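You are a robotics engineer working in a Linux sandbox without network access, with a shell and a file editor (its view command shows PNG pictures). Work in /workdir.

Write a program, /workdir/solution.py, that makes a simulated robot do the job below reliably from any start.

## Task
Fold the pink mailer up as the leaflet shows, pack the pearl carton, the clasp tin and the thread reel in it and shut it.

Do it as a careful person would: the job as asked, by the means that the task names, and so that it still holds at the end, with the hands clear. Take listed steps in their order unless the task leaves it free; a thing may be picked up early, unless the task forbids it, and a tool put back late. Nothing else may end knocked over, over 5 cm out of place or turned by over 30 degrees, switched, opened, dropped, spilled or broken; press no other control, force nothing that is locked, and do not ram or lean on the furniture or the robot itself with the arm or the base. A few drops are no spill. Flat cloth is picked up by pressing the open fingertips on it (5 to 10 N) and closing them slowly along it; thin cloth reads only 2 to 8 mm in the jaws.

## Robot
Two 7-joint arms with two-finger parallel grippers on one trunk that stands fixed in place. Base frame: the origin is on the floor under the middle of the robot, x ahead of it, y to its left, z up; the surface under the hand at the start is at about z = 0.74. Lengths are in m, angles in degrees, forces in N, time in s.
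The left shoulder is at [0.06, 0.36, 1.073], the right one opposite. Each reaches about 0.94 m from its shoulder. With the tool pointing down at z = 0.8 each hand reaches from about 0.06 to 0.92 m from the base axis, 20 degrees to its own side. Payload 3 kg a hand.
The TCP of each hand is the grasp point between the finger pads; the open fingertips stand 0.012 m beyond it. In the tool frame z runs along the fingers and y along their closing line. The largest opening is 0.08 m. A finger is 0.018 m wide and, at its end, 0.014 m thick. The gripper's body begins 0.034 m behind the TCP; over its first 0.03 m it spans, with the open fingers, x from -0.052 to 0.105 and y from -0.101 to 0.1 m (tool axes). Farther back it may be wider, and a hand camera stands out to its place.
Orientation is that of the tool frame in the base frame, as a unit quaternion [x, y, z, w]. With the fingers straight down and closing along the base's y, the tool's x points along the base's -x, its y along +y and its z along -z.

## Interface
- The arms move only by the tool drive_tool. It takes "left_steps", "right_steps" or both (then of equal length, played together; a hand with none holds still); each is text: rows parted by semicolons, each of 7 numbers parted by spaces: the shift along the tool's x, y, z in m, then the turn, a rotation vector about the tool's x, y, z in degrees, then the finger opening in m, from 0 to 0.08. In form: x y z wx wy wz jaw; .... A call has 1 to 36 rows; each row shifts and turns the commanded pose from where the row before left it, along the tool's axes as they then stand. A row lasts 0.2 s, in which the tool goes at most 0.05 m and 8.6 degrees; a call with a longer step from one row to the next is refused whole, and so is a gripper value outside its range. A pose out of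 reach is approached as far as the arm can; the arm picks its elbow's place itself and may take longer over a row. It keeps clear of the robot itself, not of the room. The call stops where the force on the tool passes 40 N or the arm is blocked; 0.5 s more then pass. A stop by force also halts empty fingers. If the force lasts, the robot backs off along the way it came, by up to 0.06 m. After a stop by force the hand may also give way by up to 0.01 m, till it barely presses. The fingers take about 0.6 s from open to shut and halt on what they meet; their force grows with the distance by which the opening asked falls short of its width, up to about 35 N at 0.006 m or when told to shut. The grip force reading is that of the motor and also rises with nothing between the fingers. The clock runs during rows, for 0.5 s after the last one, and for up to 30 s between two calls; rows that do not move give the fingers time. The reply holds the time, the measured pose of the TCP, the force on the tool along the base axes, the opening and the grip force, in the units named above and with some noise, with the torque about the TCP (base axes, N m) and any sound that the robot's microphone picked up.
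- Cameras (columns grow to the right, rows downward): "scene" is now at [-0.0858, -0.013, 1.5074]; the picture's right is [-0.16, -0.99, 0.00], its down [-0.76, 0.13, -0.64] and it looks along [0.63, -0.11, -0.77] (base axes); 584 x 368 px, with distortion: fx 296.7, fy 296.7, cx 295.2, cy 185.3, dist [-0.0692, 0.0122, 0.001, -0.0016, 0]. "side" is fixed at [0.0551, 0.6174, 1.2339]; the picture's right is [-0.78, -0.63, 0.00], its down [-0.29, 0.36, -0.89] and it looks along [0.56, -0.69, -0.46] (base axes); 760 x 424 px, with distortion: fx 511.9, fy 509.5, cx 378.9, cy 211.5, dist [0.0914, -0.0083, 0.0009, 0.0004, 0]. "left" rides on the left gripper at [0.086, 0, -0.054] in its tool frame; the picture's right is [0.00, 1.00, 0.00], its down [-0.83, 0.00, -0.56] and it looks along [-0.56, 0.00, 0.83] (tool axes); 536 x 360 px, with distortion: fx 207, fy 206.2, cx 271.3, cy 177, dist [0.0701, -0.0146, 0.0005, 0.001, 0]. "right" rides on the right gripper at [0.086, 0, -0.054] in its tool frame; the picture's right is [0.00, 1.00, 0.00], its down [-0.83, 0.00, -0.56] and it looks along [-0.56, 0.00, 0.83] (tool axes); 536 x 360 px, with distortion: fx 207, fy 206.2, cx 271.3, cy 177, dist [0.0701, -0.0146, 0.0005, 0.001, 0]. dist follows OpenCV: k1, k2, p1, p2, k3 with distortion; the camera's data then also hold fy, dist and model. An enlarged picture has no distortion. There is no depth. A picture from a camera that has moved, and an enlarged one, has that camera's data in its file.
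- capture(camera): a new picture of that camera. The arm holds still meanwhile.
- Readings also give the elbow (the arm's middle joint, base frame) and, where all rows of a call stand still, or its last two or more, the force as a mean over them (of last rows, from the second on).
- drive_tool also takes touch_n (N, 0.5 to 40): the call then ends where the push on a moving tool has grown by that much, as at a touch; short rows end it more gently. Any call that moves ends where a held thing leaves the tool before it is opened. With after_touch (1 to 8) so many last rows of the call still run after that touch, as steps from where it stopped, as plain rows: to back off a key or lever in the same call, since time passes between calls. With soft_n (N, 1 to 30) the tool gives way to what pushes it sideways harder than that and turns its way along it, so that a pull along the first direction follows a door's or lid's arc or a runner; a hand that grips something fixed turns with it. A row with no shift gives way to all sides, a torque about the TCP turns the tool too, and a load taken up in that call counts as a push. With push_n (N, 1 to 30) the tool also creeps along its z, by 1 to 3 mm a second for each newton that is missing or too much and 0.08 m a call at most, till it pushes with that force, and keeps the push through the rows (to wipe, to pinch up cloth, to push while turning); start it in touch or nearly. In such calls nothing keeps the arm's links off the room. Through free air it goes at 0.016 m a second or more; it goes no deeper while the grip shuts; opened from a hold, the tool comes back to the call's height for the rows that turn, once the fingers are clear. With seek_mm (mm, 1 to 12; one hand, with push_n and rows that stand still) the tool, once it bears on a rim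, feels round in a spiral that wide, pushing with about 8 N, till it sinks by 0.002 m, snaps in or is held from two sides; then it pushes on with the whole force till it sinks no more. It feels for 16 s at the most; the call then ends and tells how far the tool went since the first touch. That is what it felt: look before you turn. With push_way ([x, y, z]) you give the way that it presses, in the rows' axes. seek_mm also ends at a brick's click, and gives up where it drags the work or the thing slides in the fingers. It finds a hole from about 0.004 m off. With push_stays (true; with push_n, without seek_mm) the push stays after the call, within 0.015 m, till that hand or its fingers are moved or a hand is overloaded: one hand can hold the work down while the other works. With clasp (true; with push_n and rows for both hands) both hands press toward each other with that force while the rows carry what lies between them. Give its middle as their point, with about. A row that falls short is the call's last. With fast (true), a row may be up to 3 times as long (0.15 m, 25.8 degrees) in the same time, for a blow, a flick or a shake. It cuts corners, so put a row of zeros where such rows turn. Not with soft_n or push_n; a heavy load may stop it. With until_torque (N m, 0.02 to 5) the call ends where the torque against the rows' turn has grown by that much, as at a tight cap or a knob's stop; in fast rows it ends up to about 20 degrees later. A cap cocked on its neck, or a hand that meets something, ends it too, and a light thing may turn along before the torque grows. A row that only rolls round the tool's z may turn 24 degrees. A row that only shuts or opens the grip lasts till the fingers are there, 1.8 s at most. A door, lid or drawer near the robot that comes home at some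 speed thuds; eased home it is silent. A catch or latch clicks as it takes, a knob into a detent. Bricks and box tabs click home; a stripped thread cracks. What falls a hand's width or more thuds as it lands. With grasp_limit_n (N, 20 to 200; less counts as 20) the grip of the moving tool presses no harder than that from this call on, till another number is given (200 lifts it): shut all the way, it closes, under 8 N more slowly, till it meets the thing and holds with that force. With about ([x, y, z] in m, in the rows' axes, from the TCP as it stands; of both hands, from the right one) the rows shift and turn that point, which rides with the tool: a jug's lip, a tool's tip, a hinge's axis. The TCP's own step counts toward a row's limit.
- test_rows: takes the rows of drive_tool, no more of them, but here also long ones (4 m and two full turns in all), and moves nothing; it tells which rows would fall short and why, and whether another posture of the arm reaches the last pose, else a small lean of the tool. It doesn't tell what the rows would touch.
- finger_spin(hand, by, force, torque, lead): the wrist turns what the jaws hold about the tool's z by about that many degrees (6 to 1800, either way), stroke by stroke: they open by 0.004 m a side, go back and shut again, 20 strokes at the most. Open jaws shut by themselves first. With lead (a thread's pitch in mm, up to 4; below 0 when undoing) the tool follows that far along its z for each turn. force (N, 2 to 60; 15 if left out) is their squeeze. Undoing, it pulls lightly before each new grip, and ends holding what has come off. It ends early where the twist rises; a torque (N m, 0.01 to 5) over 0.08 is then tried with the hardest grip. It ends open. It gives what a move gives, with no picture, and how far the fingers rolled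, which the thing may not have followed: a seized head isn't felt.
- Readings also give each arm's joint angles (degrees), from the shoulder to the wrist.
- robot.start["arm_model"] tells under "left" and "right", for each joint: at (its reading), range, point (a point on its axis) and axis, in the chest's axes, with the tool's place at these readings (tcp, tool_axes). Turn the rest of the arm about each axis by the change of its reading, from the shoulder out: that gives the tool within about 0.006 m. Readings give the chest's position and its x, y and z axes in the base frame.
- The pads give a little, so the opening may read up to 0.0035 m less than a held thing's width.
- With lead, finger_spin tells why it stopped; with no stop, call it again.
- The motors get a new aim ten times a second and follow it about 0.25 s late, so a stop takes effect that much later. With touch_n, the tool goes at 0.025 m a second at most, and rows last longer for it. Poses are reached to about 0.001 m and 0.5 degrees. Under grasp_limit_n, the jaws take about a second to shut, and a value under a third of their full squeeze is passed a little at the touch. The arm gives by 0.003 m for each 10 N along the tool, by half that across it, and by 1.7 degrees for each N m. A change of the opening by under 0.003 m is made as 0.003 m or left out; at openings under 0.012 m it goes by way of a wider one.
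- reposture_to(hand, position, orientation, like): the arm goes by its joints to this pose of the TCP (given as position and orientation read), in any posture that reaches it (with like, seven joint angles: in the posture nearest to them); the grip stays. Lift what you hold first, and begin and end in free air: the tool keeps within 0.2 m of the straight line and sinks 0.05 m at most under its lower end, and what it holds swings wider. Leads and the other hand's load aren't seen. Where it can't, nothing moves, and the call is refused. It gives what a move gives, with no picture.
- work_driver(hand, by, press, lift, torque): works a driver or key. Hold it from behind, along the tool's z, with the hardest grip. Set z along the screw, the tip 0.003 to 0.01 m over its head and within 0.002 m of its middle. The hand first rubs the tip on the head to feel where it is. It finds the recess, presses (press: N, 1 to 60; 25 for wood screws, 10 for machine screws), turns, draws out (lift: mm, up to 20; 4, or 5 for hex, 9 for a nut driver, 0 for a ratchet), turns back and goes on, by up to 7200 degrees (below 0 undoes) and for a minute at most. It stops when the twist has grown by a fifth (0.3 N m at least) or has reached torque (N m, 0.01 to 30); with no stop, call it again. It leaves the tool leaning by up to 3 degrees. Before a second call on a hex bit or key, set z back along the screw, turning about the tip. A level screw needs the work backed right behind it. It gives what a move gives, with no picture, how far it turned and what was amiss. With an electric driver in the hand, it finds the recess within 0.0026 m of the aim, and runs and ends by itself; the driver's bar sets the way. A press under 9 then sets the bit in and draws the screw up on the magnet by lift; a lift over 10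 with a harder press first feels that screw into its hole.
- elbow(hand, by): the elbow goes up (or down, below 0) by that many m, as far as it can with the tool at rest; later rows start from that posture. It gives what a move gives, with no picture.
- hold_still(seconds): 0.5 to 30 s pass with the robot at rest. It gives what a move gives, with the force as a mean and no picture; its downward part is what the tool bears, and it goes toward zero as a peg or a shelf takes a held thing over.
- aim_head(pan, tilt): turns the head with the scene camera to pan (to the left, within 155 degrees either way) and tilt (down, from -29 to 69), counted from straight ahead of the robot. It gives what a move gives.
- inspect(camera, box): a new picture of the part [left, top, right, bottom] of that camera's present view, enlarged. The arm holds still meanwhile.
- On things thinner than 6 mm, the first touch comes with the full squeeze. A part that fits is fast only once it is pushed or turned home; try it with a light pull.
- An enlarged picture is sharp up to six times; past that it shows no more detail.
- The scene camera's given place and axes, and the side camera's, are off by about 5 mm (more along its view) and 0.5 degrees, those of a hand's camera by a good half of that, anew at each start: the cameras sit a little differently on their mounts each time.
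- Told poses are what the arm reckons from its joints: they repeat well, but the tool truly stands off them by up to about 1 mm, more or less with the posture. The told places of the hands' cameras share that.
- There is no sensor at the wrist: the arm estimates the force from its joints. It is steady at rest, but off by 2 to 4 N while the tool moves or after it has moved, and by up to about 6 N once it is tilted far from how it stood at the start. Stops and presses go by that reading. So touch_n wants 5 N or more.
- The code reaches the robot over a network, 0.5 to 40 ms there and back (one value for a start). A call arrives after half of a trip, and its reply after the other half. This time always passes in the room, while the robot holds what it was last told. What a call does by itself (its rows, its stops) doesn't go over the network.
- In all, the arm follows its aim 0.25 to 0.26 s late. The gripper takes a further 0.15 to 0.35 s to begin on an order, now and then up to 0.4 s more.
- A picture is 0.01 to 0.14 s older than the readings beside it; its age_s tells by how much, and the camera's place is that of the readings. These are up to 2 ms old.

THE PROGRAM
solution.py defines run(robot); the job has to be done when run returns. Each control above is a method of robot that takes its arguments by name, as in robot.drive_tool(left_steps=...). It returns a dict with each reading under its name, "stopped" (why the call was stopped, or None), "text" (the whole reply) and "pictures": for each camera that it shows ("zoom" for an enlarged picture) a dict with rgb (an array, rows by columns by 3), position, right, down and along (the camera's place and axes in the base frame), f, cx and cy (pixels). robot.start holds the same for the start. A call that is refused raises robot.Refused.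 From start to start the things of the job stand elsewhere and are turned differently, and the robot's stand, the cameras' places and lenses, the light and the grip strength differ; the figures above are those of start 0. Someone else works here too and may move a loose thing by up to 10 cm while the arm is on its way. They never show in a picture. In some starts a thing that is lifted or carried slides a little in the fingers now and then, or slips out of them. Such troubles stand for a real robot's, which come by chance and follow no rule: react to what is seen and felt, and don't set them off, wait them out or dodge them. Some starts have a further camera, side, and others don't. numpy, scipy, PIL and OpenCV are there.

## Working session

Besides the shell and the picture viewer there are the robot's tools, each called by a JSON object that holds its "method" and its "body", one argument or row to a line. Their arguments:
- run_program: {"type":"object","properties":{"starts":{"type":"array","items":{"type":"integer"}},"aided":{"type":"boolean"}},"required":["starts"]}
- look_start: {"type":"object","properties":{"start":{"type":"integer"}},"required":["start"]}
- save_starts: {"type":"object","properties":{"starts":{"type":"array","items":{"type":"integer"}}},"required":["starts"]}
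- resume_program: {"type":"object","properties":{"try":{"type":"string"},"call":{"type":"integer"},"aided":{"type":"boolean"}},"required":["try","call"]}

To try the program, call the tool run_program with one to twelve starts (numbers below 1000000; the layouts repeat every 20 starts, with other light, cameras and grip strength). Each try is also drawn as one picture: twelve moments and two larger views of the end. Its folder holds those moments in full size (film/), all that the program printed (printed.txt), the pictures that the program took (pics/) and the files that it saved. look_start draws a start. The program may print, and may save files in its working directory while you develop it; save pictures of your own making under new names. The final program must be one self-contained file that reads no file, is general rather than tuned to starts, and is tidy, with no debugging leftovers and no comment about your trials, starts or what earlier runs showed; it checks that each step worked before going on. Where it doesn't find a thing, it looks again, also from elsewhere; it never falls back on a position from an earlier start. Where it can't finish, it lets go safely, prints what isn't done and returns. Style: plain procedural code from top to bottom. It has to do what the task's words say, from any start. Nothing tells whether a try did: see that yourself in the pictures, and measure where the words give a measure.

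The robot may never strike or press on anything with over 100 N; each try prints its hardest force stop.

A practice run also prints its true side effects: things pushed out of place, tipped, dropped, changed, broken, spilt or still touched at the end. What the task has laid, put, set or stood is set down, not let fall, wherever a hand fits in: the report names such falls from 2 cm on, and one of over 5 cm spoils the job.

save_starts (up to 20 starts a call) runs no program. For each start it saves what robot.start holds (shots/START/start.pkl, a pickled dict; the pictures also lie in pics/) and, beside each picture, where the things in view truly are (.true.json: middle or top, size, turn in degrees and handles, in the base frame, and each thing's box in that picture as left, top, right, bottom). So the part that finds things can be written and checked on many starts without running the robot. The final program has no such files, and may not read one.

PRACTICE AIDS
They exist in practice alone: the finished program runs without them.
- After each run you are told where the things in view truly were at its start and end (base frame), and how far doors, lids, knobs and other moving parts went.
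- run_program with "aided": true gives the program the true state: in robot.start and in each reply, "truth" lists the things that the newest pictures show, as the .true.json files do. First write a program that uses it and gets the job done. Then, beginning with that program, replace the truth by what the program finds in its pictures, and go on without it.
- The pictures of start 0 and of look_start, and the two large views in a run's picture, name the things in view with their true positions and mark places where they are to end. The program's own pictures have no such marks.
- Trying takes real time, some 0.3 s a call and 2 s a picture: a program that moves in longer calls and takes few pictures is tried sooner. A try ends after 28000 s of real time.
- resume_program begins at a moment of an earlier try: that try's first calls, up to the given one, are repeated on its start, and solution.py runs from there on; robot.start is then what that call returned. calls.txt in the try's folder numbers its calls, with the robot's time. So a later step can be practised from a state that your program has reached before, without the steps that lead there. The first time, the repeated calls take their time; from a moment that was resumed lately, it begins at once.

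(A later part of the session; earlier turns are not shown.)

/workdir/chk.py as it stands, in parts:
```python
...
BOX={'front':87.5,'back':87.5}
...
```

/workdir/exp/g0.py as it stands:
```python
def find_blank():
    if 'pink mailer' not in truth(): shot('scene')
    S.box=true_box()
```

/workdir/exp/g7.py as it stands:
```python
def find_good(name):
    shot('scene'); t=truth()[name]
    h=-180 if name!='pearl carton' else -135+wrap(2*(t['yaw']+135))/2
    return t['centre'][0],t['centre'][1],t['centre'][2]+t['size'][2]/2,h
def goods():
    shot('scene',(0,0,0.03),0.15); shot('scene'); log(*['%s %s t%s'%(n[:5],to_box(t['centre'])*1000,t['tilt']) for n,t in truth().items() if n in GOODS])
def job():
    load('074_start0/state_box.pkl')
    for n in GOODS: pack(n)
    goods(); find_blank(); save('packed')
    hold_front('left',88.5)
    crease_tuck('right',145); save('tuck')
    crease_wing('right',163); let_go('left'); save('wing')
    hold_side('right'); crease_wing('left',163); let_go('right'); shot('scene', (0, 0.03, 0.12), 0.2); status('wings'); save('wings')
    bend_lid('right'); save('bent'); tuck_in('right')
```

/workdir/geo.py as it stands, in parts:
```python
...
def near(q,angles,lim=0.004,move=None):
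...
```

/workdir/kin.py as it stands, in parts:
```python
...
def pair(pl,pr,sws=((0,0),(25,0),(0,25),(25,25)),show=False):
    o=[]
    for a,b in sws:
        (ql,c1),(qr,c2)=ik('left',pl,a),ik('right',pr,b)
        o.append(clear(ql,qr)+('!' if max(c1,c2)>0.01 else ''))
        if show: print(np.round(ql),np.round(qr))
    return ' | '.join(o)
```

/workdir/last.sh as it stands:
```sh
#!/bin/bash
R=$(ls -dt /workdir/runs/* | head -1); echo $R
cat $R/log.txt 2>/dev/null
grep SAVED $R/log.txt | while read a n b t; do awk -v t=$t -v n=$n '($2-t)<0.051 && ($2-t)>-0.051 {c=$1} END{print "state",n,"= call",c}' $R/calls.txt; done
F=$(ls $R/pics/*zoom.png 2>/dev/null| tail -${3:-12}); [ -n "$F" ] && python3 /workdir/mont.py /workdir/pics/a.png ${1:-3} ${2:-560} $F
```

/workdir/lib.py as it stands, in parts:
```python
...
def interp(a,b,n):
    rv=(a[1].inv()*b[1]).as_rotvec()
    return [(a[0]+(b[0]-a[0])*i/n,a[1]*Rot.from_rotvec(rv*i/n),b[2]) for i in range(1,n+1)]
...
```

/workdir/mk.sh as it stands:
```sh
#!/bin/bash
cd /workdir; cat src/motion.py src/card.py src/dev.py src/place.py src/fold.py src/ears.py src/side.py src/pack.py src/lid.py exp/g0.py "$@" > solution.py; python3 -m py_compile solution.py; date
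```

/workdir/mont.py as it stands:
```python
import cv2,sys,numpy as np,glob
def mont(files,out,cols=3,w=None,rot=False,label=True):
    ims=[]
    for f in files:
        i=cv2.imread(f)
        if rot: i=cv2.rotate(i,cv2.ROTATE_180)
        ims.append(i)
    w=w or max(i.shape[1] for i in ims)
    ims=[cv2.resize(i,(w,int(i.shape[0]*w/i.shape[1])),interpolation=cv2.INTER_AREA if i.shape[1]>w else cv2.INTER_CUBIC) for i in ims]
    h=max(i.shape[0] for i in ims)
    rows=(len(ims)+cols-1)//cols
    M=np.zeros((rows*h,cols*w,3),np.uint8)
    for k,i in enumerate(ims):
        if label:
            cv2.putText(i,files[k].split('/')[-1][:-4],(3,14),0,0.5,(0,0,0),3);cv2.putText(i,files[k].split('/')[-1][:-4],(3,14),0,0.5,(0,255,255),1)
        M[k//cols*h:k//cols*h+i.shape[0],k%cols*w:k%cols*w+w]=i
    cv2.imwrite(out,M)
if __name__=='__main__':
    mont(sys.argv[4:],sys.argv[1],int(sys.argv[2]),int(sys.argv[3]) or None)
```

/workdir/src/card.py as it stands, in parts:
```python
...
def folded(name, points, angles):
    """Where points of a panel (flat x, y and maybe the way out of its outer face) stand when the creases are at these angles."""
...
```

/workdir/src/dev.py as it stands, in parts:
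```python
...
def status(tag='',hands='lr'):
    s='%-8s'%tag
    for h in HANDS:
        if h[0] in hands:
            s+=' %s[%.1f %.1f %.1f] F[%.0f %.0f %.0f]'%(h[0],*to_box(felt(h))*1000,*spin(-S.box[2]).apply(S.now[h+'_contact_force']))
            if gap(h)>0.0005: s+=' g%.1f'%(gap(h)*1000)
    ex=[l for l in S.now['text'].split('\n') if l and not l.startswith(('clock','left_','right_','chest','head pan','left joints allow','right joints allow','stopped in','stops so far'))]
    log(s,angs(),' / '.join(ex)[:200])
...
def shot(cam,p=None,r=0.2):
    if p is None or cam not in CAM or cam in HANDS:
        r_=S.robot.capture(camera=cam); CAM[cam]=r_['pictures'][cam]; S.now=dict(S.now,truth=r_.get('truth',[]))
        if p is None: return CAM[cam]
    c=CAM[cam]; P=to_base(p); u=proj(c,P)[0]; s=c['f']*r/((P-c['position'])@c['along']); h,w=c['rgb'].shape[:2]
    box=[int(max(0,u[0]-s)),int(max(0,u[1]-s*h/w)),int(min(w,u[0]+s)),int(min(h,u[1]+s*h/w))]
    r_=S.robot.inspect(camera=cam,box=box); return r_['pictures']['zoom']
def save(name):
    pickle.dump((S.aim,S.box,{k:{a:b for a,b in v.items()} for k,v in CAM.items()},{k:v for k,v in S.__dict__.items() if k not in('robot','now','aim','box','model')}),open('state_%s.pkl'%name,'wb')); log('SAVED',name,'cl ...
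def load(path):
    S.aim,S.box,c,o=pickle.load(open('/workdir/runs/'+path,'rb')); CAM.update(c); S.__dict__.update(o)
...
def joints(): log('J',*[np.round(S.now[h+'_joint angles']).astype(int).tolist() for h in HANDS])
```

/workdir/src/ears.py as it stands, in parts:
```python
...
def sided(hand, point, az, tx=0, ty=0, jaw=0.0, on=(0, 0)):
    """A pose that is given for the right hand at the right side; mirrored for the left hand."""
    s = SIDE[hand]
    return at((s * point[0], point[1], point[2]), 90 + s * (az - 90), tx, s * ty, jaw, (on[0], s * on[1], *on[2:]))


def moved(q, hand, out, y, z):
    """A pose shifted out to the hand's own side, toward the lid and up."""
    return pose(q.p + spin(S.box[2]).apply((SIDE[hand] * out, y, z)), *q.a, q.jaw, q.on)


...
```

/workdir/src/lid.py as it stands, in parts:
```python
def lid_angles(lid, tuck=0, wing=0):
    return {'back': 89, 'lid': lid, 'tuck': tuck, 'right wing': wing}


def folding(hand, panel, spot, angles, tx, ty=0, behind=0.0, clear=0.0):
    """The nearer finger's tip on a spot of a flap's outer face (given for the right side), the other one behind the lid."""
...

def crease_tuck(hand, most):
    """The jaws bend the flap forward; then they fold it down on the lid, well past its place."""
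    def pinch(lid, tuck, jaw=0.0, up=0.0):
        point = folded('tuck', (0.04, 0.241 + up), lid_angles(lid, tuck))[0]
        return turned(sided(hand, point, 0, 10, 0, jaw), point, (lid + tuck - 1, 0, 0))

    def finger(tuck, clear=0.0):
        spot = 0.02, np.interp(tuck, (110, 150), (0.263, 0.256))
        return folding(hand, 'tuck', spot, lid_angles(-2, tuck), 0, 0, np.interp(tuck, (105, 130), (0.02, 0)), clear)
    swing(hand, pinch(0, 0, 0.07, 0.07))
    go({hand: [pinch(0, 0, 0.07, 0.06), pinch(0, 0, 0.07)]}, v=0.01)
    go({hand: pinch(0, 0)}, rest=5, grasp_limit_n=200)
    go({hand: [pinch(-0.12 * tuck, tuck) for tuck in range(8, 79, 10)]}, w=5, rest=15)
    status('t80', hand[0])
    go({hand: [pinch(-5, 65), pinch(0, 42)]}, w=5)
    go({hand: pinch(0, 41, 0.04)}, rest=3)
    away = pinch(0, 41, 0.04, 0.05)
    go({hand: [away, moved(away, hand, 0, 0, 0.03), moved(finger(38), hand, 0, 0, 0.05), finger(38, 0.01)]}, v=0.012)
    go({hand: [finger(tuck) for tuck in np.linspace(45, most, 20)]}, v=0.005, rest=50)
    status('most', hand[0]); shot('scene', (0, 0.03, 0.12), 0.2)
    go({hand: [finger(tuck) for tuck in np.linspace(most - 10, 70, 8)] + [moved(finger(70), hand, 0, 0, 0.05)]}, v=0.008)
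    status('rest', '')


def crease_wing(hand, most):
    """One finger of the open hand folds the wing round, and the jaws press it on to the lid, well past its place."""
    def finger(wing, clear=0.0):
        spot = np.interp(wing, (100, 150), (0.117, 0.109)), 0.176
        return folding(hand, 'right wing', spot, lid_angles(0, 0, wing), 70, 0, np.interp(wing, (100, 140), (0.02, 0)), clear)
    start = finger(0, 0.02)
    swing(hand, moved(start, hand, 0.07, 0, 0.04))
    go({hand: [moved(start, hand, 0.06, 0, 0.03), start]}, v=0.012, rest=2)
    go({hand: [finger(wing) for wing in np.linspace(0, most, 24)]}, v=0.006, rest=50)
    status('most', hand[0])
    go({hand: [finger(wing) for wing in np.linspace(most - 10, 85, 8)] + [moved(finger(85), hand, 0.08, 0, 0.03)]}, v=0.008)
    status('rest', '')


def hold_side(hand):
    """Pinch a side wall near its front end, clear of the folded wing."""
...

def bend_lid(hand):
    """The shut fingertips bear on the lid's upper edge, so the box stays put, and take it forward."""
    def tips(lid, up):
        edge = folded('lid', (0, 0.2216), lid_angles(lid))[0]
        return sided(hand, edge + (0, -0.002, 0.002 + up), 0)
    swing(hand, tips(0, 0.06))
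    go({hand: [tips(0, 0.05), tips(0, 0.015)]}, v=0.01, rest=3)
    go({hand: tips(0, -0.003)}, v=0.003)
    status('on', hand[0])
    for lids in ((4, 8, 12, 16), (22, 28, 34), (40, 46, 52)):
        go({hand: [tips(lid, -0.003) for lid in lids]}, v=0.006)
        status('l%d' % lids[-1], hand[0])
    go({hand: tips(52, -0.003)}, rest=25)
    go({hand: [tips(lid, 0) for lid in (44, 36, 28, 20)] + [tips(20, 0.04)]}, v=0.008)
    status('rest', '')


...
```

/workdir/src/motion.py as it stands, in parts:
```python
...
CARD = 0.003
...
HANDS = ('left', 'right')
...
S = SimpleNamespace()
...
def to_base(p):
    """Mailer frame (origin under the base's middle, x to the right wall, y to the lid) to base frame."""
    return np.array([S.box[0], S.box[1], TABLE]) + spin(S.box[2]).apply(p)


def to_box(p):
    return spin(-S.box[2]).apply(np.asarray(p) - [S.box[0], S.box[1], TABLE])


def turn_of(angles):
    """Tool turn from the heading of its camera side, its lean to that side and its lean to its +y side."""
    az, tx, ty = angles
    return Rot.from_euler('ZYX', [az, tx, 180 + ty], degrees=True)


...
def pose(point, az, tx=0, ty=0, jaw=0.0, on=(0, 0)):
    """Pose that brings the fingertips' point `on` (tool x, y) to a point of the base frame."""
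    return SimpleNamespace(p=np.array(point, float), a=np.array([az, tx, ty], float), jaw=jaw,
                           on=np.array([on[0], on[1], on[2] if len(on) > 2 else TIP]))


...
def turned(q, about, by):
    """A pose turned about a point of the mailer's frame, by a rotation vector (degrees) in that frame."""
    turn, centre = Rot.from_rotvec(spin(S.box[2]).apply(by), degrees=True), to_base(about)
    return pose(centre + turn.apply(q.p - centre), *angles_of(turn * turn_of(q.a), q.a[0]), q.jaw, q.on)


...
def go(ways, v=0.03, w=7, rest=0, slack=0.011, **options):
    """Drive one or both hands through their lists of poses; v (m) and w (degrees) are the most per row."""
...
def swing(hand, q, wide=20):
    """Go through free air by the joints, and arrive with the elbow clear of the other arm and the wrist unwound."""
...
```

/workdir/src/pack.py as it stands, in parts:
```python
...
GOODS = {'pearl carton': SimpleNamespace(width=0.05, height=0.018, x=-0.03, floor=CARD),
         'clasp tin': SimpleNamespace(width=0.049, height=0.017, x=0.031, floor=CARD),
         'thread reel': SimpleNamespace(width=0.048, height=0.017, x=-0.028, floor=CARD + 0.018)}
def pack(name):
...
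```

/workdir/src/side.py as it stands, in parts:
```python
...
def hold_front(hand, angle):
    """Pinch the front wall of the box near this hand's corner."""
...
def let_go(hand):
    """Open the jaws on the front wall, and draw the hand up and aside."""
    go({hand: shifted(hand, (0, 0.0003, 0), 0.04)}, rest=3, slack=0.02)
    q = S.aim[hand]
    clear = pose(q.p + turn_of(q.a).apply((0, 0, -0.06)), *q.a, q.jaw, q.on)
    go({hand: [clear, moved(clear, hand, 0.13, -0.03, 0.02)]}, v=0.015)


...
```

{"method": "resume_program", "body": {
  "try": "074_start0",
  "call": 211,
  "aided": true
}}

```text
start 0: the program ran to its end; ended at 616 s after 42 calls; force stops 0; side effects: mailer front is still touched; mailer lid is still touched; mailer flap is still touched; picture: runs/076_start0/film.png
truly, at the start (base frame, m): pink mailer middle [0.509, 0.07, 0.741], turned -86.0 degrees; pearl carton middle [0.628, -0.228, 0.759], turned -80.0 degrees; pink mailer inside top [0.513, 0.07, 0.743], turned -86.0 degrees; clasp tin middle [0.549, -0.242, 0.758], turned -84.0 degrees; thread reel middle [0.469, -0.242, 0.758], turned -84.0 degrees; beige project board middle [0.549, -0.237, 0.745], turned -84.0 degrees; pink mailer right inner wall middle [0.522, -0.119, 0.741], turned to 0.0 degrees (shut 90.0, open 0.0); pink mailer back wall middle [0.595, 0.075, 0.741], turned to -0.0 degrees (shut 90.0, open 0.0); pink mailer left back ear middle [0.586, 0.184, 0.741], turned to 0.0 degrees (shut 90.0, open 0.0); pink mailer right wall top middle [0.52, -0.085, 0.741], turned to 0.0 degrees (shut 90.0, open 0.0); pink mailer left lid wing middle [0.672, 0.181, 0.741], turned to 0.0 degrees (shut 90.0, open 0.0); pink mailer left outer wall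 middle [0.501, 0.189, 0.741], turned to -0.0 degrees (shut 90.0, open 0.0); pink mailer lid middle [0.678, 0.081, 0.741], turned to -0.0 degrees (shut 90.0, open 0.0); teal t-shirt middle [0.706, -0.462, 0.776], its own corners (two of the hem, then the upper outer ends) [[0.71, -0.541, 0.745], [0.702, -0.469, 0.745], [0.804, -0.412, 0.745], [0.629, -0.516, 0.745]], the middle of its top edge [0.729, -0.378, 0.749], 20% lying open; pink mailer left wall top middle [0.499, 0.224, 0.741], turned to 0.0 degrees (shut 90.0, open 0.0); pink mailer right front ear middle [0.433, -0.045, 0.741], turned to -0.0 degrees (shut 90.0, open 0.0)
truly, at the end (base frame, m): pink mailer middle [0.489, 0.2, 0.741], turned -89.0 degrees; pearl carton middle [0.49, 0.225, 0.752], turned -179.0 degrees; pink mailer inside top [0.493, 0.2, 0.743], turned -89.0 degrees; clasp tin middle [0.491, 0.172, 0.751], turned -84.0 degrees; thread reel middle [0.492, 0.231, 0.769], turned -83.0 degrees; pink mailer tuck flap middle [0.528, 0.2, 0.894], turned to 126.9 degrees (shut 90.0, open 0.0); pink mailer lid middle [0.548, 0.2, 0.857], turned to -2.6 degrees (shut 90.0, open 0.0); pink mailer left inner wall middle [0.488, 0.281, 0.774], turned to 90.3 degrees (shut 90.0, open 0.0); pink mailer left wall top middle [0.488, 0.285, 0.805], turned to 89.0 degrees (shut 90.0, open 0.0); pink mailer front wall middle [0.435, 0.199, 0.773], turned to 90.4 degrees (shut 90.0, open 0.0); pink mailer left outer wall middle [0.488, 0.288, 0.773], turned to 89.6 degrees (shut 90.0, open 0.0); pink mailer right lid wing middle [0.551, 0.1, 0.857], turned to -6.9 degrees (shut 90.0, open 0.0); pink mailer back wall middle [0.544, 0.2, 0.773], turned to 88.9 degrees (shut 90.0, open 0.0); pink mailer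 left lid wing middle [0.547, 0.3, 0.857], turned to -0.8 degrees (shut 90.0, open 0.0); pink mailer right wall top middle [0.49, 0.114, 0.805], turned to 88.1 degrees (shut 90.0, open 0.0); pink mailer right front ear middle [0.46, 0.114, 0.771], turned to 89.5 degrees (shut 90.0, open 0.0)
truly, parts that move: pink mailer right inner wall turns from 90 (shut) to 0 (open) degrees: 0 at the start, 0 to 91.2 on the way, 91.2 at the end; pink mailer back wall turns from 90 (shut) to 0 (open) degrees: -0 at the start, -0 to 89.5 on the way, 88.9 at the end; pink mailer left back ear turns from 90 (shut) to 0 (open) degrees: 0 at the start, 0 to 0 on the way, 0 at the end; pink mailer right wall top turns from 90 (shut) to 0 (open) degrees: 0 at the start, 0 to 88.3 on the way, 88.1 at the end; pink mailer left lid wing turns from 90 (shut) to 0 (open) degrees: 0 at the start, -0.8 to 0 on the way, -0.8 at the end; pink mailer left outer wall turns from 90 (shut) to 0 (open) degrees: -0 at the start, -0 to 89.6 on the way, 89.6 at the end; pink mailer lid turns from 90 (shut) to 0 (open) degrees: -0 at the start, -6.9 to -0 on the way, -2.6 at the end; pink mailer left wall top turns from 90 (shut) to 0 (open) degrees: 0 at the start, 0 to 89.3 on the way, 89 at the end
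```

```bash
cd /workdir && ./last.sh
```

```text
/workdir/runs/076_start0
swing right [-24.  28.  36. 120. -21.  39. -74.] err [ 0.3 -0.8  0.4]
grip     r[427.9 135.1 18.8] F[-1 -1 -0] g48.8 BW=89 FW=89 LIW=90 LWT=89 M(0 0 1 y0 t0) 
low      r[-30.6 -0.2 22.7] F[-1 -2 2] g48.8 BW=89 FW=89 LIW=90 LWT=89 M(0 0 1 y0 t0) RIW=91 RWT=88 
swing right [-36.  18.  47. 138. -27.  30.  33.] err [-0.7 -0.5  0.6]
grip     r[441.8 55.8 17.7] F[-1 -0 1] g47.5 BW=89 FW=89 LIW=90 LWT=89 M(-4 0 1 y0 t0) 
low      r[31.0 -0.5 22.6] F[-0 -0 1] g47.5 BW=89 FW=89 LIW=90 LWT=89 M(-0 -1 1 y0 t0) RIW=91 RWT=88 
swing right [-67.  12.  78. 152. -30.  25.  38.] err [ 0.1 -0.4 -0.1]
grip     r[442.2 -24.2 17.5] F[-1 0 1] g46.7 BW=89 FW=89 LIW=90 LWT=89 M(6 -2 1 y1 t0) 
low      r[-28.9 0.3 31.8] F[1 -1 4] g46.7 BW=89 FW=89 LIW=90 LWT=89 M(5 -2 2 y0 t0) RIW=91 RWT=88 
pearl [-25.  -1.  12.] t0 clasp [28. -1. 11.] t0 threa [-31.   0.  29.] t0
SAVED packed clock 574.4
swing left [ 87. -20. -83. 162.   1.  18. -87.] err [-0.7 -0.   0.1]
hold     l[-55.0 -54.9 41.5] F[-3 -2 0] g2.9 BW=90 FW=89 LIW=90 LWT=89 M(-0 -2 2 y0 t0) RWT=88 
swing right [ 18.  33.  34.  89. -12.  56. -38.] err [-0.3  0.1 -0.2]
t80      r[39.6 55.6 174.9] F[-2 -3 2] g2.9 BW=87 FW=88 L=-7 LIW=90 LWT=89 M(-0 -1 2 y0 t0) RWT=88 TF=77 
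PROBE every row is in reach [ 35.  42.  18.  82. -14.  58. -34.]
TROUBLE the right hand fell short ['job:822', 'crease_tuck:751', 'go:338', 'go:148']
abort    l[-54.2 -54.2 41.2] F[-5 2 0] g3.0 r[19.9 34.2 156.4] F[3 -4 21] g21.7 BW=89 FW=90 L=-3 LIW=90 LWT=89 M(-0 -2 1 y1 t0) RWT=88 TF=127 
J [126, -28, -125, 158, 0, 6, -91] [35, 42, 18, 82, -14, 58, -34]
state packed = call 237
```

View /workdir/pics/a.png

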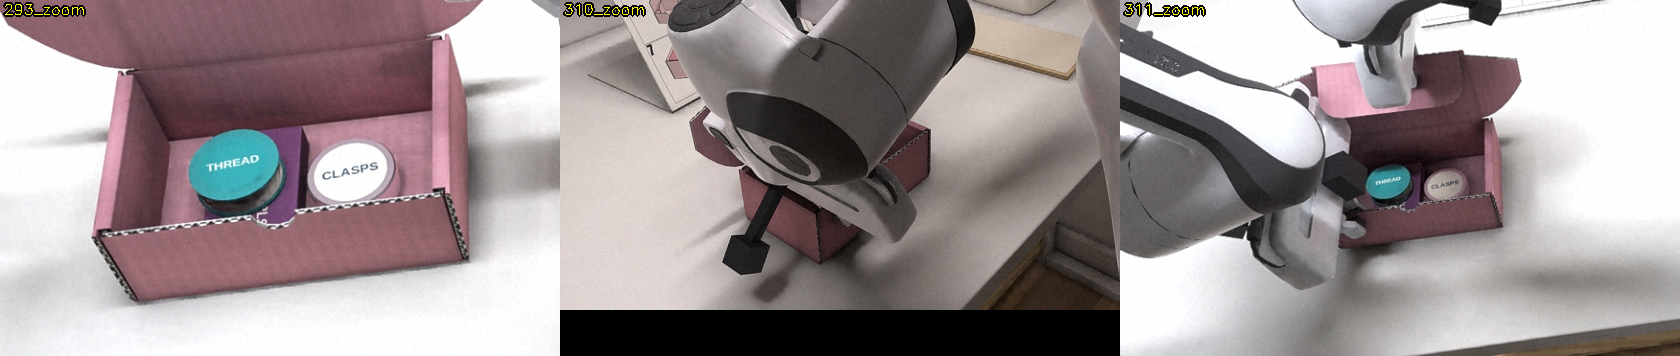

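```bash
cd /workdir && cat chk.py | head -40; tail -8 runs/076_start0/calls.txt | cut -c1-200; cat > /tmp/a.py <<'E'
exec(open('/workdir/chk.py').read())
S.box=np.array([0.49,0.2,-90.])
for tuck in (45,70,90,105,120,130,145):
    spot = 0.02, np.interp(tuck, (110, 150), (0.263, 0.256))
    q=folding('right', 'tuck', spot, lid_angles(-2, tuck), 0, 0, np.interp(tuck, (105, 130), (0.02, 0)))
    print(tuck,to_box(q.p)*1000,round(q.jaw*1000,1), folded('tuck',(0,0.2216),lid_angles(-2,tuck))*1000)
E
python3 /tmp/a.py
```

```text
exec(open('/workdir/geo.py').read())
for f in ('fold','ears','side','lid'): exec(open('/workdir/src/%s.py'%f).read())
S.box=np.array([0.49,0.2,-90.])
BOX={'front':87.5,'back':87.5}
for s in HANDS: BOX.update({s+' outer':90,s+' top':90,s+' inner':90,s+' front ear':90,s+' back ear':90})
246 600.0 s drive_tool
247 602.2 s drive_tool
248 603.5 s drive_tool
249 608.1 s drive_tool
250 615.8 s drive_tool
251 615.8 s test_rows
252 615.8 s inspect
253 615.8 s inspect
45 [ 20.     37.3   203.701] 40.6 [[  0.     60.574 168.947]]
70 [ 20.     23.967 188.662] 53.1 [[  0.     60.574 168.947]]
90 [ 20.     19.326 172.925] 57.0 [[  0.     60.574 168.947]]
105 [ 20.     19.507 163.027] 56.3 [[  0.     60.574 168.947]]
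120 [ 20.     23.328 154.71 ] 40.0 [[  0.     60.574 168.947]]
130 [ 20.    27.23 150.22] 27.9 [[  0.     60.574 168.947]]
145 [ 20.     33.949 144.984] 20.9 [[  0.     60.574 168.947]]
```

```bash
cd /workdir && python3 - <<'E'
s=open('src/lid.py').read()
s=s.replace("spot = 0.02, np.interp(tuck, (110, 150), (0.263, 0.256))","spot = 0.02, np.interp(tuck, (110, 150), (0.266, 0.27))")
s=s.replace("v=0.005, rest=50)\n    status('most', hand[0]); shot('scene', (0, 0.03, 0.12), 0.2)","v=0.005, rest=40, slack=0.02)\n    status('most', hand[0])")
open('src/lid.py','w').write(s)
s=open('exp/g7.py').read()
s=s.replace("""    load('074_start0/state_box.pkl')
    for n in GOODS: pack(n)
    goods(); find_blank(); save('packed')
""","    load('076_start0/state_packed.pkl')\n").replace("'right',145","'right',136")
open('exp/g7.py','w').write(s)
E
./mk.sh exp/g7.py
```

```text
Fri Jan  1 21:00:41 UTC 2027
```

{"method": "resume_program", "body": {
  "try": "076_start0",
  "call": 237,
  "aided": true
}}

```text
start 0: the program ran to its end; ended at 639 s after 21 calls; force stops 0; side effects: mailer front is still touched; mailer right dust is still touched; mailer flap is still touched; picture: runs/077_start0/film.png
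truly, at the start (base frame, m): pink mailer middle [0.509, 0.07, 0.741], turned -86.0 degrees; pearl carton middle [0.628, -0.228, 0.759], turned -80.0 degrees; pink mailer inside top [0.513, 0.07, 0.743], turned -86.0 degrees; clasp tin middle [0.549, -0.242, 0.758], turned -84.0 degrees; thread reel middle [0.469, -0.242, 0.758], turned -84.0 degrees; beige project board middle [0.549, -0.237, 0.745], turned -84.0 degrees; pink mailer right inner wall middle [0.522, -0.119, 0.741], turned to 0.0 degrees (shut 90.0, open 0.0); pink mailer back wall middle [0.595, 0.075, 0.741], turned to -0.0 degrees (shut 90.0, open 0.0); pink mailer left back ear middle [0.586, 0.184, 0.741], turned to 0.0 degrees (shut 90.0, open 0.0); pink mailer right wall top middle [0.52, -0.085, 0.741], turned to 0.0 degrees (shut 90.0, open 0.0); pink mailer left lid wing middle [0.672, 0.181, 0.741], turned to 0.0 degrees (shut 90.0, open 0.0); pink mailer left outer wall middle [0.501, 0.189, 0.741], turned to -0.0 degrees (shut 90.0, open 0.0); pink mailer lid middle [0.678, 0.081, 0.741], turned to -0.0 degrees (shut 90.0, open 0.0); teal t-shirt middle [0.706, -0.462, 0.776], its own corners (two of the hem, then the upper outer ends) [[0.71, -0.541, 0.745], [0.702, -0.469, 0.745], [0.804, -0.412, 0.745], [0.629, -0.516, 0.745]], the middle of its top edge [0.729, -0.378, 0.749], 20% lying open; pink mailer left wall top middle [0.499, 0.224, 0.741], turned to 0.0 degrees (shut 90.0, open 0.0); pink mailer right front ear middle [0.433, -0.045, 0.741], turned to -0.0 degrees (shut 90.0, open 0.0)
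truly, at the end (base frame, m): pink mailer middle [0.497, 0.214, 0.742], turned -84.0 degrees; pearl carton middle [0.495, 0.239, 0.753], turned -174.0 degrees; pink mailer inside top [0.501, 0.214, 0.744], turned -84.0 degrees; clasp tin middle [0.5, 0.186, 0.752], turned -79.0 degrees; thread reel middle [0.496, 0.245, 0.77], turned -78.0 degrees; pink mailer right lid wing middle [0.533, 0.142, 0.856], turned to 96.7 degrees (shut 90.0, open 0.0); pink mailer left wall top middle [0.488, 0.298, 0.806], turned to 89.0 degrees (shut 90.0, open 0.0); pink mailer front wall middle [0.442, 0.208, 0.773], turned to 88.8 degrees (shut 90.0, open 0.0); pink mailer left outer wall middle [0.488, 0.302, 0.774], turned to 89.6 degrees (shut 90.0, open 0.0); pink mailer right wall top middle [0.505, 0.129, 0.805], turned to 88.1 degrees (shut 90.0, open 0.0); pink mailer lid middle [0.549, 0.218, 0.857], turned to 2.3 degrees (shut 90.0, open 0.0); pink mailer tuck flap middle [0.522, 0.215, 0.896], turned to 116.2 degrees (shut 90.0, open 0.0); pink mailer right inner wall middle [0.505, 0.133, 0.774], turned to 91.3 degrees (shut 90.0, open 0.0); pink mailer right outer wall middle [0.506, 0.126, 0.773], turned to 89.6 degrees (shut 90.0, open 0.0); pink mailer right front ear middle [0.475, 0.126, 0.772], turned to 89.5 degrees (shut 90.0, open 0.0); pink mailer back wall middle [0.551, 0.219, 0.774], turned to 90.0 degrees (shut 90.0, open 0.0)
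truly, parts that move: pink mailer right inner wall turns from 90 (shut) to 0 (open) degrees: 0 at the start, 0 to 91.3 on the way, 91.3 at the end; pink mailer back wall turns from 90 (shut) to 0 (open) degrees: -0 at the start, -0 to 90 on the way, 90 at the end; pink mailer left back ear turns from 90 (shut) to 0 (open) degrees: 0 at the start, 0 to 0 on the way, 0 at the end; pink mailer right wall top turns from 90 (shut) to 0 (open) degrees: 0 at the start, 0 to 88.3 on the way, 88.1 at the end; pink mailer left lid wing turns from 90 (shut) to 0 (open) degrees: 0 at the start, -0.8 to 0 on the way, -0.8 at the end; pink mailer left outer wall turns from 90 (shut) to 0 (open) degrees: -0 at the start, -0 to 89.6 on the way, 89.6 at the end; pink mailer lid turns from 90 (shut) to 0 (open) degrees: -0 at the start, -6.4 to 2.3 on the way, 2.3 at the end; pink mailer left wall top turns from 90 (shut) to 0 (open) degrees: 0 at the start, 0 to 89.3 on the way, 89 at the end
```

```bash
cd /workdir && ./last.sh
```

```text
/workdir/runs/077_start0
swing left [ 87. -20. -83. 162.   1.  18. -87.] err [-0.2 -0.1  0.3]
hold     l[-54.9 -55.1 41.1] F[-4 -1 2] g2.9 BW=90 FW=89 LIW=90 LWT=89 M(-0 -2 2 y0 t0) RIW=91 RWT=88 
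swing right [ 18.  33.  34.  89. -12.  57. -37.] err [-0.8  0.5  0.7]
t80      r[39.6 54.9 175.5] F[-2 -4 1] g2.9 BW=87 FW=88 L=-6 LIW=90 LWT=89 M(-0 -1 2 y1 t0) RIW=91 RWT=88 TF=76 
most     r[19.1 22.6 151.8] F[3 -4 21] g31.7 BW=89 FW=90 LIW=90 LWT=89 M(-0 -1 2 y0 t0) RIW=91 RWT=88 TF=128 
rest     BW=90 FW=89 L=2 LIW=90 LWT=89 M(1 -1 3 y-1 t1) RIW=91 RWT=88 TF=121 
SAVED tuck clock 625.6
swing right [ -19.   37.   46.  119.   81.   41. -143.] err [ 0.2 -0.1  0.4]
PROBE every row is in reach [  -4.   49.   47.  108.   90.   28. -150.]
TROUBLE the right hand fell short ['job:821', 'crease_wing:765', 'go:338', 'go:148']
abort    l[-63.2 -52.1 42.0] F[-28 -6 -3] g2.9 r[62.7 44.6 122.2] F[25 2 0] g12.9 BW=90 FW=89 L=2 LIW=90 LWT=89 M(-14 6 2 y6 t0) RIW=91 RLW=97 RWT=88 TF=116 
J [123, -29, -124, 160, 0, 1, -91] [-4, 49, 47, 108, 90, 28, -150]
state tuck = call 252
```

```bash
cd /workdir && python3 - <<'E'
s=open('exp/g7.py').read()
s=s.replace("hold_front('left',88.5)","hold_side('left')").replace("'right',136); save('tuck')","'right',136); status('tuck'); joints(); save('tuck')")
open('exp/g7.py','w').write(s)
E
cat > /tmp/a.py <<'E'
exec(open('/workdir/chk.py').read())
import inspect
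print(inspect.signature(near))
for hand in HANDS:
  q=sided(hand, (0.0845, -0.03, 0.046), -90, 20, 0, 0.007)
  print(hand, ik(hand,q,20))
  for T in (60,90,120,136):
    print(T, near(q,dict(BOX,tuck=T,**{hand+' wing':98}),0.012))
E
python3 /tmp/a.py; ./mk.sh exp/g7.py
```

```text
(q, angles, lim=0.004, move=None)
left (array([ -4.917,  21.083,  26.533, 159.787,  41.337, -23.802, -22.978]), np.float64(0.00022998693719155727))
60 Fr:tip10,mid8,kn10 LO:tip-2,mid-2,kn8 LT:tip-2,mid-2,kn8 LI:tip-2,mid-2,kn8 LW:block7 LFE:tip2,mid2,kn11 z65
90 Fr:tip10,mid8,kn10 LO:tip-2,mid-2,kn8 LT:tip-2,mid-2,kn8 LI:tip-2,mid-2,kn8 LW:block7 LFE:tip2,mid2,kn11 z65
120 Fr:tip10,mid8,kn10 LO:tip-2,mid-2,kn8 LT:tip-2,mid-2,kn8 LI:tip-2,mid-2,kn8 LW:block7 LFE:tip2,mid2,kn11 z65
136 Fr:tip10,mid8,kn10 LO:tip-2,mid-2,kn8 LT:tip-2,mid-2,kn8 LI:tip-2,mid-2,kn8 LW:block7 LFE:tip2,mid2,kn11 z65
right (array([ 30.724,  36.879,  20.181, 114.283, -61.265,  30.083,  99.804]), np.float64(0.00010914518261722779))
60 Fr:tip10,mid8,kn10 RO:tip-2,mid-2,kn8 RT:tip-2,mid-2,kn8 RI:tip-2,mid-1,kn8 RW:block7 RFE:tip2,mid2,kn11 z65
90 Fr:tip10,mid8,kn10 RO:tip-2,mid-2,kn8 RT:tip-2,mid-2,kn8 RI:tip-2,mid-1,kn8 RW:block7 RFE:tip2,mid2,kn11 z65
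120 Fr:tip10,mid8,kn10 RO:tip-2,mid-2,kn8 RT:tip-2,mid-2,kn8 RI:tip-2,mid-1,kn8 RW:block7 RFE:tip2,mid2,kn11 z65
136 Fr:tip10,mid8,kn10 RO:tip-2,mid-2,kn8 RT:tip-2,mid-2,kn8 RI:tip-2,mid-1,kn8 RW:block7 RFE:tip2,mid2,kn11 z65
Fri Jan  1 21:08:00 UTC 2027
```

```bash
cd /workdir && cat > /tmp/a.py <<'E'
exec(open('/workdir/chk.py').read())
np.set_printoptions(precision=0,suppress=True,linewidth=200)
print(S.model['left']['range'])
for X in (0.49,0.55):
  S.box=np.array([X,0.2,-90.])
  ql=sided('left', (0.0845, -0.03, 0.046), -90, 20, 0, 0.007)
  for wide in (20,40,60): print(X,wide,ik('left',ql,wide))
  def pinch(lid, tuck, jaw=0.0, up=0.0):
        point = folded('tuck', (0.04, 0.241 + up), lid_angles(lid, tuck))[0]
        return turned(sided('right', point, 0, 10, 0, jaw), point, (lid + tuck - 1, 0, 0))
  for qr in (pinch(0,0),pinch(-9,78),folding('right','tuck',(0.02,0.27),lid_angles(-2,130),0)):
    print(pair(ql,qr,((20,20),(40,20),(60,20))))
E
python3 /tmp/a.py
```

```text
[[-164.0, 164.0], [-99.0, 99.0], [-164.0, 164.0], [6.0, 174.0], [-164.0, 164.0], [-33.0, 179.0], [-209.0, 119.0]]
0.49 20 (array([ -5.,  21.,  27., 160.,  41., -24., -23.]), np.float64(0.00022998693719155727))
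0.49 40 (array([ -72.,   42.,   66.,  152., -113.,   34.,   91.]), np.float64(0.0002690023447293081))
0.49 60 (array([ -81.,   59.,   72.,  154., -116.,   49.,   83.]), np.float64(0.00022617843909707446))
63 w6-hand | 85 w7-hand | 85 w7-hand
-40 w6-w7 | 6 hand-hand | 6 hand-hand
28 bulge-w6 | 41 w7-hand | 41 w7-hand
0.55 20 (array([ 11.,  22.,   7., 151.,  34., -15., -17.]), np.float64(0.0002441885253047185))
0.55 40 (array([-16.,  31.,  39., 142.,  74., -25., -61.]), np.float64(0.00042740767492102335))
0.55 60 (array([ -74.,   60.,   70.,  144., -111.,   48.,   79.]), np.float64(0.00019258876982443154))
74 w6-hand | -12 w6-hand | 85 w7-hand
-31 w6-w7 | -51 w6-w7 | 6 hand-hand
38 bulge-w6 | -24 bulge-w6 | 41 w7-hand
```

```bash
cd /workdir && python3 - <<'E'
s=open('src/lid.py').read()
a=s.index('def crease_tuck'); b=s.index('def crease_wing')
s=s[:a]+'''def start_tuck(hand):
    """The jaws pinch the flap and bend it forward."""
    def pinch(lid, tuck, jaw=0.0, up=0.0):
        point = folded('tuck', (0.04, 0.241 + up), lid_angles(lid, tuck))[0]
        return turned(sided(hand, point, 0, 10, 0, jaw), point, (lid + tuck - 1, 0, 0))
    swing(hand, pinch(0, 0, 0.07, 0.07))
    go({hand: [pinch(0, 0, 0.07, 0.06), pinch(0, 0, 0.07)]}, v=0.01)
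    go({hand: pinch(0, 0)}, rest=5, grasp_limit_n=200)
    go({hand: [pinch(-0.12 * tuck, tuck) for tuck in range(8, 79, 10)]}, w=5, rest=15)
    go({hand: [pinch(-5, 65), pinch(0, 42)]}, w=5)
    go({hand: pinch(0, 41, 0.04)}, rest=3)
    away = pinch(0, 41, 0.04, 0.05)
    go({hand: [away, moved(away, hand, 0, 0, 0.03), pose(to_base((0.02, 0.05, 0.27)), -90, jaw=0.04)]}, v=0.012)
    status('t41', '')


def crease_tuck(hand):
    """One finger of the open hand folds the flap down, and the jaws press it on to the lid, well past its place."""
    def finger(tuck, clear=0.0):
        spot = 0.0, np.interp(tuck, (110, 160), (0.266, 0.261))
        return folding(hand, 'tuck', spot, lid_angles(0, tuck), 0, 0, np.interp(tuck, (105, 130), (0.02, 0)), clear)
    go({hand: [moved(finger(38), hand, 0, 0, 0.04), finger(38, 0.01)]}, v=0.012)
    for tucks in ((45, 60, 75, 90), (100, 110, 120, 130), (140, 150, 160, 168)):
        go({hand: [finger(tuck) for tuck in tucks]}, v=0.003, w=7, rest=2, slack=0.02)
        status('t%d' % tucks[-1], hand[0])
    go({hand: finger(168)}, rest=40, slack=0.02)
    go({hand: [finger(tuck) for tuck in np.linspace(160, 80, 9)] + [moved(finger(80), hand, 0, 0, 0.05)]}, v=0.008)
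    status('rest', '')


'''+s[b:]
a=s.index('def bend_lid')
s=s[:a]+'''def astride_lid(hand, lid, tuck, jaw=0.04):
    """The open fingertips on the lid and on its flap, which meet at the lid's edge like a roof."""
    ty = np.interp(lid, (0, 60), (-20, 22))
    across = turn_of((0, 0, ty)).apply((0, jaw / 2, 0))
    faces = [folded(name, [(0, 0.2216, CARD / 2), (0, 0.2216, 1 + CARD / 2)], lid_angles(lid, tuck)) for name in ('lid', 'tuck')]
    normals = np.array([beyond - point for point, beyond in faces])
    levels = [normal @ (face[0] - k * across) for normal, face, k in zip(normals, faces, (1, -1))]
    return sided(hand, (0, *np.linalg.solve(normals[:, 1:], levels)), 0, 0, ty, jaw)


def tuck_in(hand):
    """The jaws, astride the lid's edge, bring it down and steer the flap in behind the front wall."""
    start = astride_lid(hand, 0, 95)
    swing(hand, moved(start, hand, 0, 0.015, 0.07))
    go({hand: [moved(start, hand, 0, 0.015, 0.05), moved(start, hand, 0, 0.008, 0.012), start]}, v=0.008, rest=2)
    status('on', hand[0])
    for lids in ((0, 5, 10), (16, 22, 28), (34, 40, 46), (51, 56), (60, 64), (68,)):
        go({hand: [astride_lid(hand, lid, 113) for lid in lids]}, v=0.004, w=4, rest=2)
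        status('l%d' % lids[-1], hand[0])
    shot('side', (0, 0.0, 0.08), 0.15); save('in')
'''
open('src/lid.py','w').write(s)
s=open('exp/g7.py').read()
s=s[:s.index("    hold_side('left')")]+'''    hold_front('left',88.5); start_tuck('right'); let_go('left'); crease_tuck('right'); find_blank(); save('tuck')
    hold_side('left'); joints(); crease_wing('right',163); let_go('left'); save('wing')
    hold_side('right'); crease_wing('left',163); let_go('right'); shot('scene', (0, 0.03, 0.12), 0.2); status('wings'); find_blank(); save('wings')
    tuck_in('right')
'''
open('exp/g7.py','w').write(s)
E
cat > /tmp/a.py <<'E'
exec(open('/workdir/chk.py').read())
np.set_printoptions(precision=0,suppress=True,linewidth=200)
for L in (0,20,40,56,64,68,72):
    q=astride_lid('right',L,113)
    print(L,to_box(q.p)*1000,ik('right',q,20)[0],near(q,dict(BOX,lid=L,tuck=113,**{'right wing':98,'left wing':98}),0.006))
for T in (130,150,168):
    q=folding('right','tuck',(0.0, np.interp(T, (110, 160), (0.266, 0.261))),lid_angles(0,T),0)
    print(T,to_box(q.p)*1000,q.jaw,near(q,dict(BOX,tuck=T),0.008))
def finger(hand,wing, clear=0.0):
        spot = np.interp(wing, (100, 150), (0.117, 0.109)), 0.176
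        return folding(hand, 'right wing', spot, lid_angles(0, 0, wing), 70, 0, np.interp(wing, (100, 140), (0.02, 0)), clear)
for hand in HANDS:
  for W in (0,45,90,130,163):
    q=finger(hand,W); print(hand,W,ik(hand,q,20)[0],near(q,dict(BOX,tuck=98,**{hand+' wing':W}),0.008))
E
python3 /tmp/a.py; ./mk.sh exp/g7.py
```

```text
0 [ -0.  78. 194.] [ 38.  69.  20.  27.  -4.  98. -42.]  z202
20 [  0.  31. 194.] [ 31.  45.  26.  74. -14.  69. -33.]  z230
40 [ -0. -13. 179.] [ 31.  36.  28.  94. -29.  52. -18.]  z210
56 [ -0. -43. 155.] [ 35.  33.  26. 103. -45.  45.  -2.]  z165
64 [ -0. -56. 140.] [ 36.  33.  25. 105. -50.  43.   4.]  z144
68 [ -0. -61. 131.] [ 37.  34.  25. 106. -51.  42.   5.]  z136
72 [  0. -66. 122.] [ 38.  34.  24. 106. -52.  42.   7.]  z126
130 [  0.  21. 146.] 0.03137727464208292 Li:tip-4,mid-4 Tu:tip-1,mid-4 z192
150 [  0.  30. 138.] 0.021457191915205426 Li:tip-4,mid-5,kn1 Tu:tip2,mid-4,kn1 z184
168 [  0.  41. 132.] 0.010879979368517407 Li:tip-4,mid-4,kn-4,body8 Tu:tip-0,mid-3,kn-4,body8 z178
left 0 [ -56.   38.   42.  124.   48.   63. -143.] LW:tip-4,mid1 z45
left 45 [ -58.   36.   44.  128.   49.   62. -144.] LW:tip-1 z45
left 90 [ -57.   35.   46.  131.   52.   59. -145.] LW:tip0 z45
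left 130 [ -56.   35.   47.  132.   55.   57. -146.] Li:tip1,mid1 LW:tip1,mid1 z45
left 163 [ -54.   35.   47.  131.   56.   56. -146.] Li:tip-4,mid-4,kn-1,body6 LW:tip-1,mid-4,kn-1,body6 z45
right 0 [  -5.   43.   40.  112.   89.   37. -149.] RW:tip-4,mid1 z45
right 45 [  -4.   42.   40.  114.   92.   37. -151.] RW:tip-1 z45
right 90 [  -0.   43.   40.  111.   95.   35. -151.] RW:tip0 z45
right 130 [   3.   44.   39.  109.   96.   34. -151.] Li:tip1,mid1 RW:tip1,mid1 z45
right 163 [   5.   45.   38.  107.   96.   34. -150.] Li:tip-4,mid-4,kn-1,body6 RW:tip-1,mid-4,kn-1,body6 z45
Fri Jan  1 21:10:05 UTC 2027
```

```bash
cd /workdir && sed -i 's/zip(normals, faces, (1, -1))/zip(normals, faces, (-1, 1))/' src/lid.py && sed -i "s/'front':87.5,'back':87.5/'front':89,'back':89/" chk.py && python3 /tmp/a.py | head -7; ./mk.sh exp/g7.py
```

```text
0 [  0.  39. 149.] [ 34.  58.  23.  56.  -4.  82. -40.] Li:tip1 Tu:tip0 z158
20 [  0.  12. 138.] [ 32.  46.  25.  81. -15.  61. -31.] Li:tip0 Tu:tip0 z173
40 [ -0.  -9. 118.] [ 34.  41.  24.  94. -31.  47. -17.] Li:tip0 Tu:tip0 z150
56 [ -0. -20.  99.] [ 37.  40.  21. 100. -48.  40.  -1.] Li:tip1 Tu:tip0 z109
64 [ -0. -23.  89.] [ 38.  40.  20. 100. -53.  39.   4.] Li:tip0 Tu:tip1 z94
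68 [ -0. -24.  84.] [ 39.  41.  20. 100. -53.  39.   5.] Li:tip1 Tu:tip0 z89
72 [ -0. -25.  80.] [ 39.  41.  20. 100. -54.  39.   5.] Fr:tip3 Li:tip1 Tu:tip1 z85
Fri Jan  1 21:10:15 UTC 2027
```

{"method": "resume_program", "body": {
  "try": "076_start0",
  "call": 237,
  "aided": true
}}

```text
start 0: the program ran to its end; ended at 745 s after 53 calls; force stops 0; side effects: mailer lid is still touched; mailer flap is still touched; picture: runs/078_start0/film.png
truly, at the start (base frame, m): pink mailer middle [0.509, 0.07, 0.741], turned -86.0 degrees; pearl carton middle [0.628, -0.228, 0.759], turned -80.0 degrees; pink mailer inside top [0.513, 0.07, 0.743], turned -86.0 degrees; clasp tin middle [0.549, -0.242, 0.758], turned -84.0 degrees; thread reel middle [0.469, -0.242, 0.758], turned -84.0 degrees; beige project board middle [0.549, -0.237, 0.745], turned -84.0 degrees; pink mailer right inner wall middle [0.522, -0.119, 0.741], turned to 0.0 degrees (shut 90.0, open 0.0); pink mailer back wall middle [0.595, 0.075, 0.741], turned to -0.0 degrees (shut 90.0, open 0.0); pink mailer left back ear middle [0.586, 0.184, 0.741], turned to 0.0 degrees (shut 90.0, open 0.0); pink mailer right wall top middle [0.52, -0.085, 0.741], turned to 0.0 degrees (shut 90.0, open 0.0); pink mailer left lid wing middle [0.672, 0.181, 0.741], turned to 0.0 degrees (shut 90.0, open 0.0); pink mailer left outer wall middle [0.501, 0.189, 0.741], turned to -0.0 degrees (shut 90.0, open 0.0); pink mailer lid middle [0.678, 0.081, 0.741], turned to -0.0 degrees (shut 90.0, open 0.0); teal t-shirt middle [0.706, -0.462, 0.776], its own corners (two of the hem, then the upper outer ends) [[0.71, -0.541, 0.745], [0.702, -0.469, 0.745], [0.804, -0.412, 0.745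], [0.629, -0.516, 0.745]], the middle of its top edge [0.729, -0.378, 0.749], 20% lying open; pink mailer left wall top middle [0.499, 0.224, 0.741], turned to 0.0 degrees (shut 90.0, open 0.0); pink mailer right front ear middle [0.433, -0.045, 0.741], turned to -0.0 degrees (shut 90.0, open 0.0)
truly, at the end (base frame, m): pink mailer middle [0.496, 0.201, 0.741], turned -90.0 degrees; pearl carton middle [0.495, 0.227, 0.752], turned -180.0 degrees; pink mailer inside top [0.5, 0.201, 0.743], turned -90.0 degrees; clasp tin middle [0.495, 0.172, 0.751], turned -84.0 degrees; thread reel middle [0.496, 0.232, 0.769], turned -83.0 degrees; pink mailer tuck flap middle [0.454, 0.201, 0.821], turned to 115.6 degrees (shut 90.0, open 0.0); pink mailer lid middle [0.501, 0.201, 0.827], turned to 63.5 degrees (shut 90.0, open 0.0); pink mailer front wall middle [0.442, 0.201, 0.773], turned to 89.5 degrees (shut 90.0, open 0.0); pink mailer right lid wing middle [0.491, 0.127, 0.806], turned to 98.1 degrees (shut 90.0, open 0.0); pink mailer left lid wing middle [0.491, 0.275, 0.806], turned to 97.2 degrees (shut 90.0, open 0.0); pink mailer right wall top middle [0.496, 0.116, 0.805], turned to 86.7 degrees (shut 90.0, open 0.0); pink mailer left wall top middle [0.496, 0.286, 0.805], turned to 87.9 degrees (shut 90.0, open 0.0); pink mailer back wall middle [0.549, 0.201, 0.773], turned to 91.2 degrees (shut 90.0, open 0.0); pink mailer right inner wall middle [0.496, 0.12, 0.774], turned to 92.6 degrees (shut 90.0, open 0.0); pink mailer right front ear middle [0.466, 0.116, 0.772], turned to 89.5 degrees (shut 90.0, open 0.0); pink mailer left inner wall middle [0.496, 0.282, 0.774], turned to 91.5 degrees (shut 90.0, open 0.0)
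truly, parts that move: pink mailer right inner wall turns from 90 (shut) to 0 (open) degrees: 0 at the start, 0 to 92.6 on the way, 92.6 at the end; pink mailer back wall turns from 90 (shut) to 0 (open) degrees: -0 at the start, -0 to 91.2 on the way, 91.2 at the end; pink mailer left back ear turns from 90 (shut) to 0 (open) degrees: 0 at the start, 0 to 90 on the way, 89.5 at the end; pink mailer right wall top turns from 90 (shut) to 0 (open) degrees: 0 at the start, 0 to 88.2 on the way, 86.7 at the end; pink mailer left lid wing turns from 90 (shut) to 0 (open) degrees: 0 at the start, -0.8 to 162.7 on the way, 97.2 at the end; pink mailer left outer wall turns from 90 (shut) to 0 (open) degrees: -0 at the start, -0 to 90.4 on the way, 89.6 at the end; pink mailer lid turns from 90 (shut) to 0 (open) degrees: -0 at the start, -6.6 to 63.5 on the way, 63.5 at the end; pink mailer left wall top turns from 90 (shut) to 0 (open) degrees: 0 at the start, 0 to 89 on the way, 87.9 at the end
```

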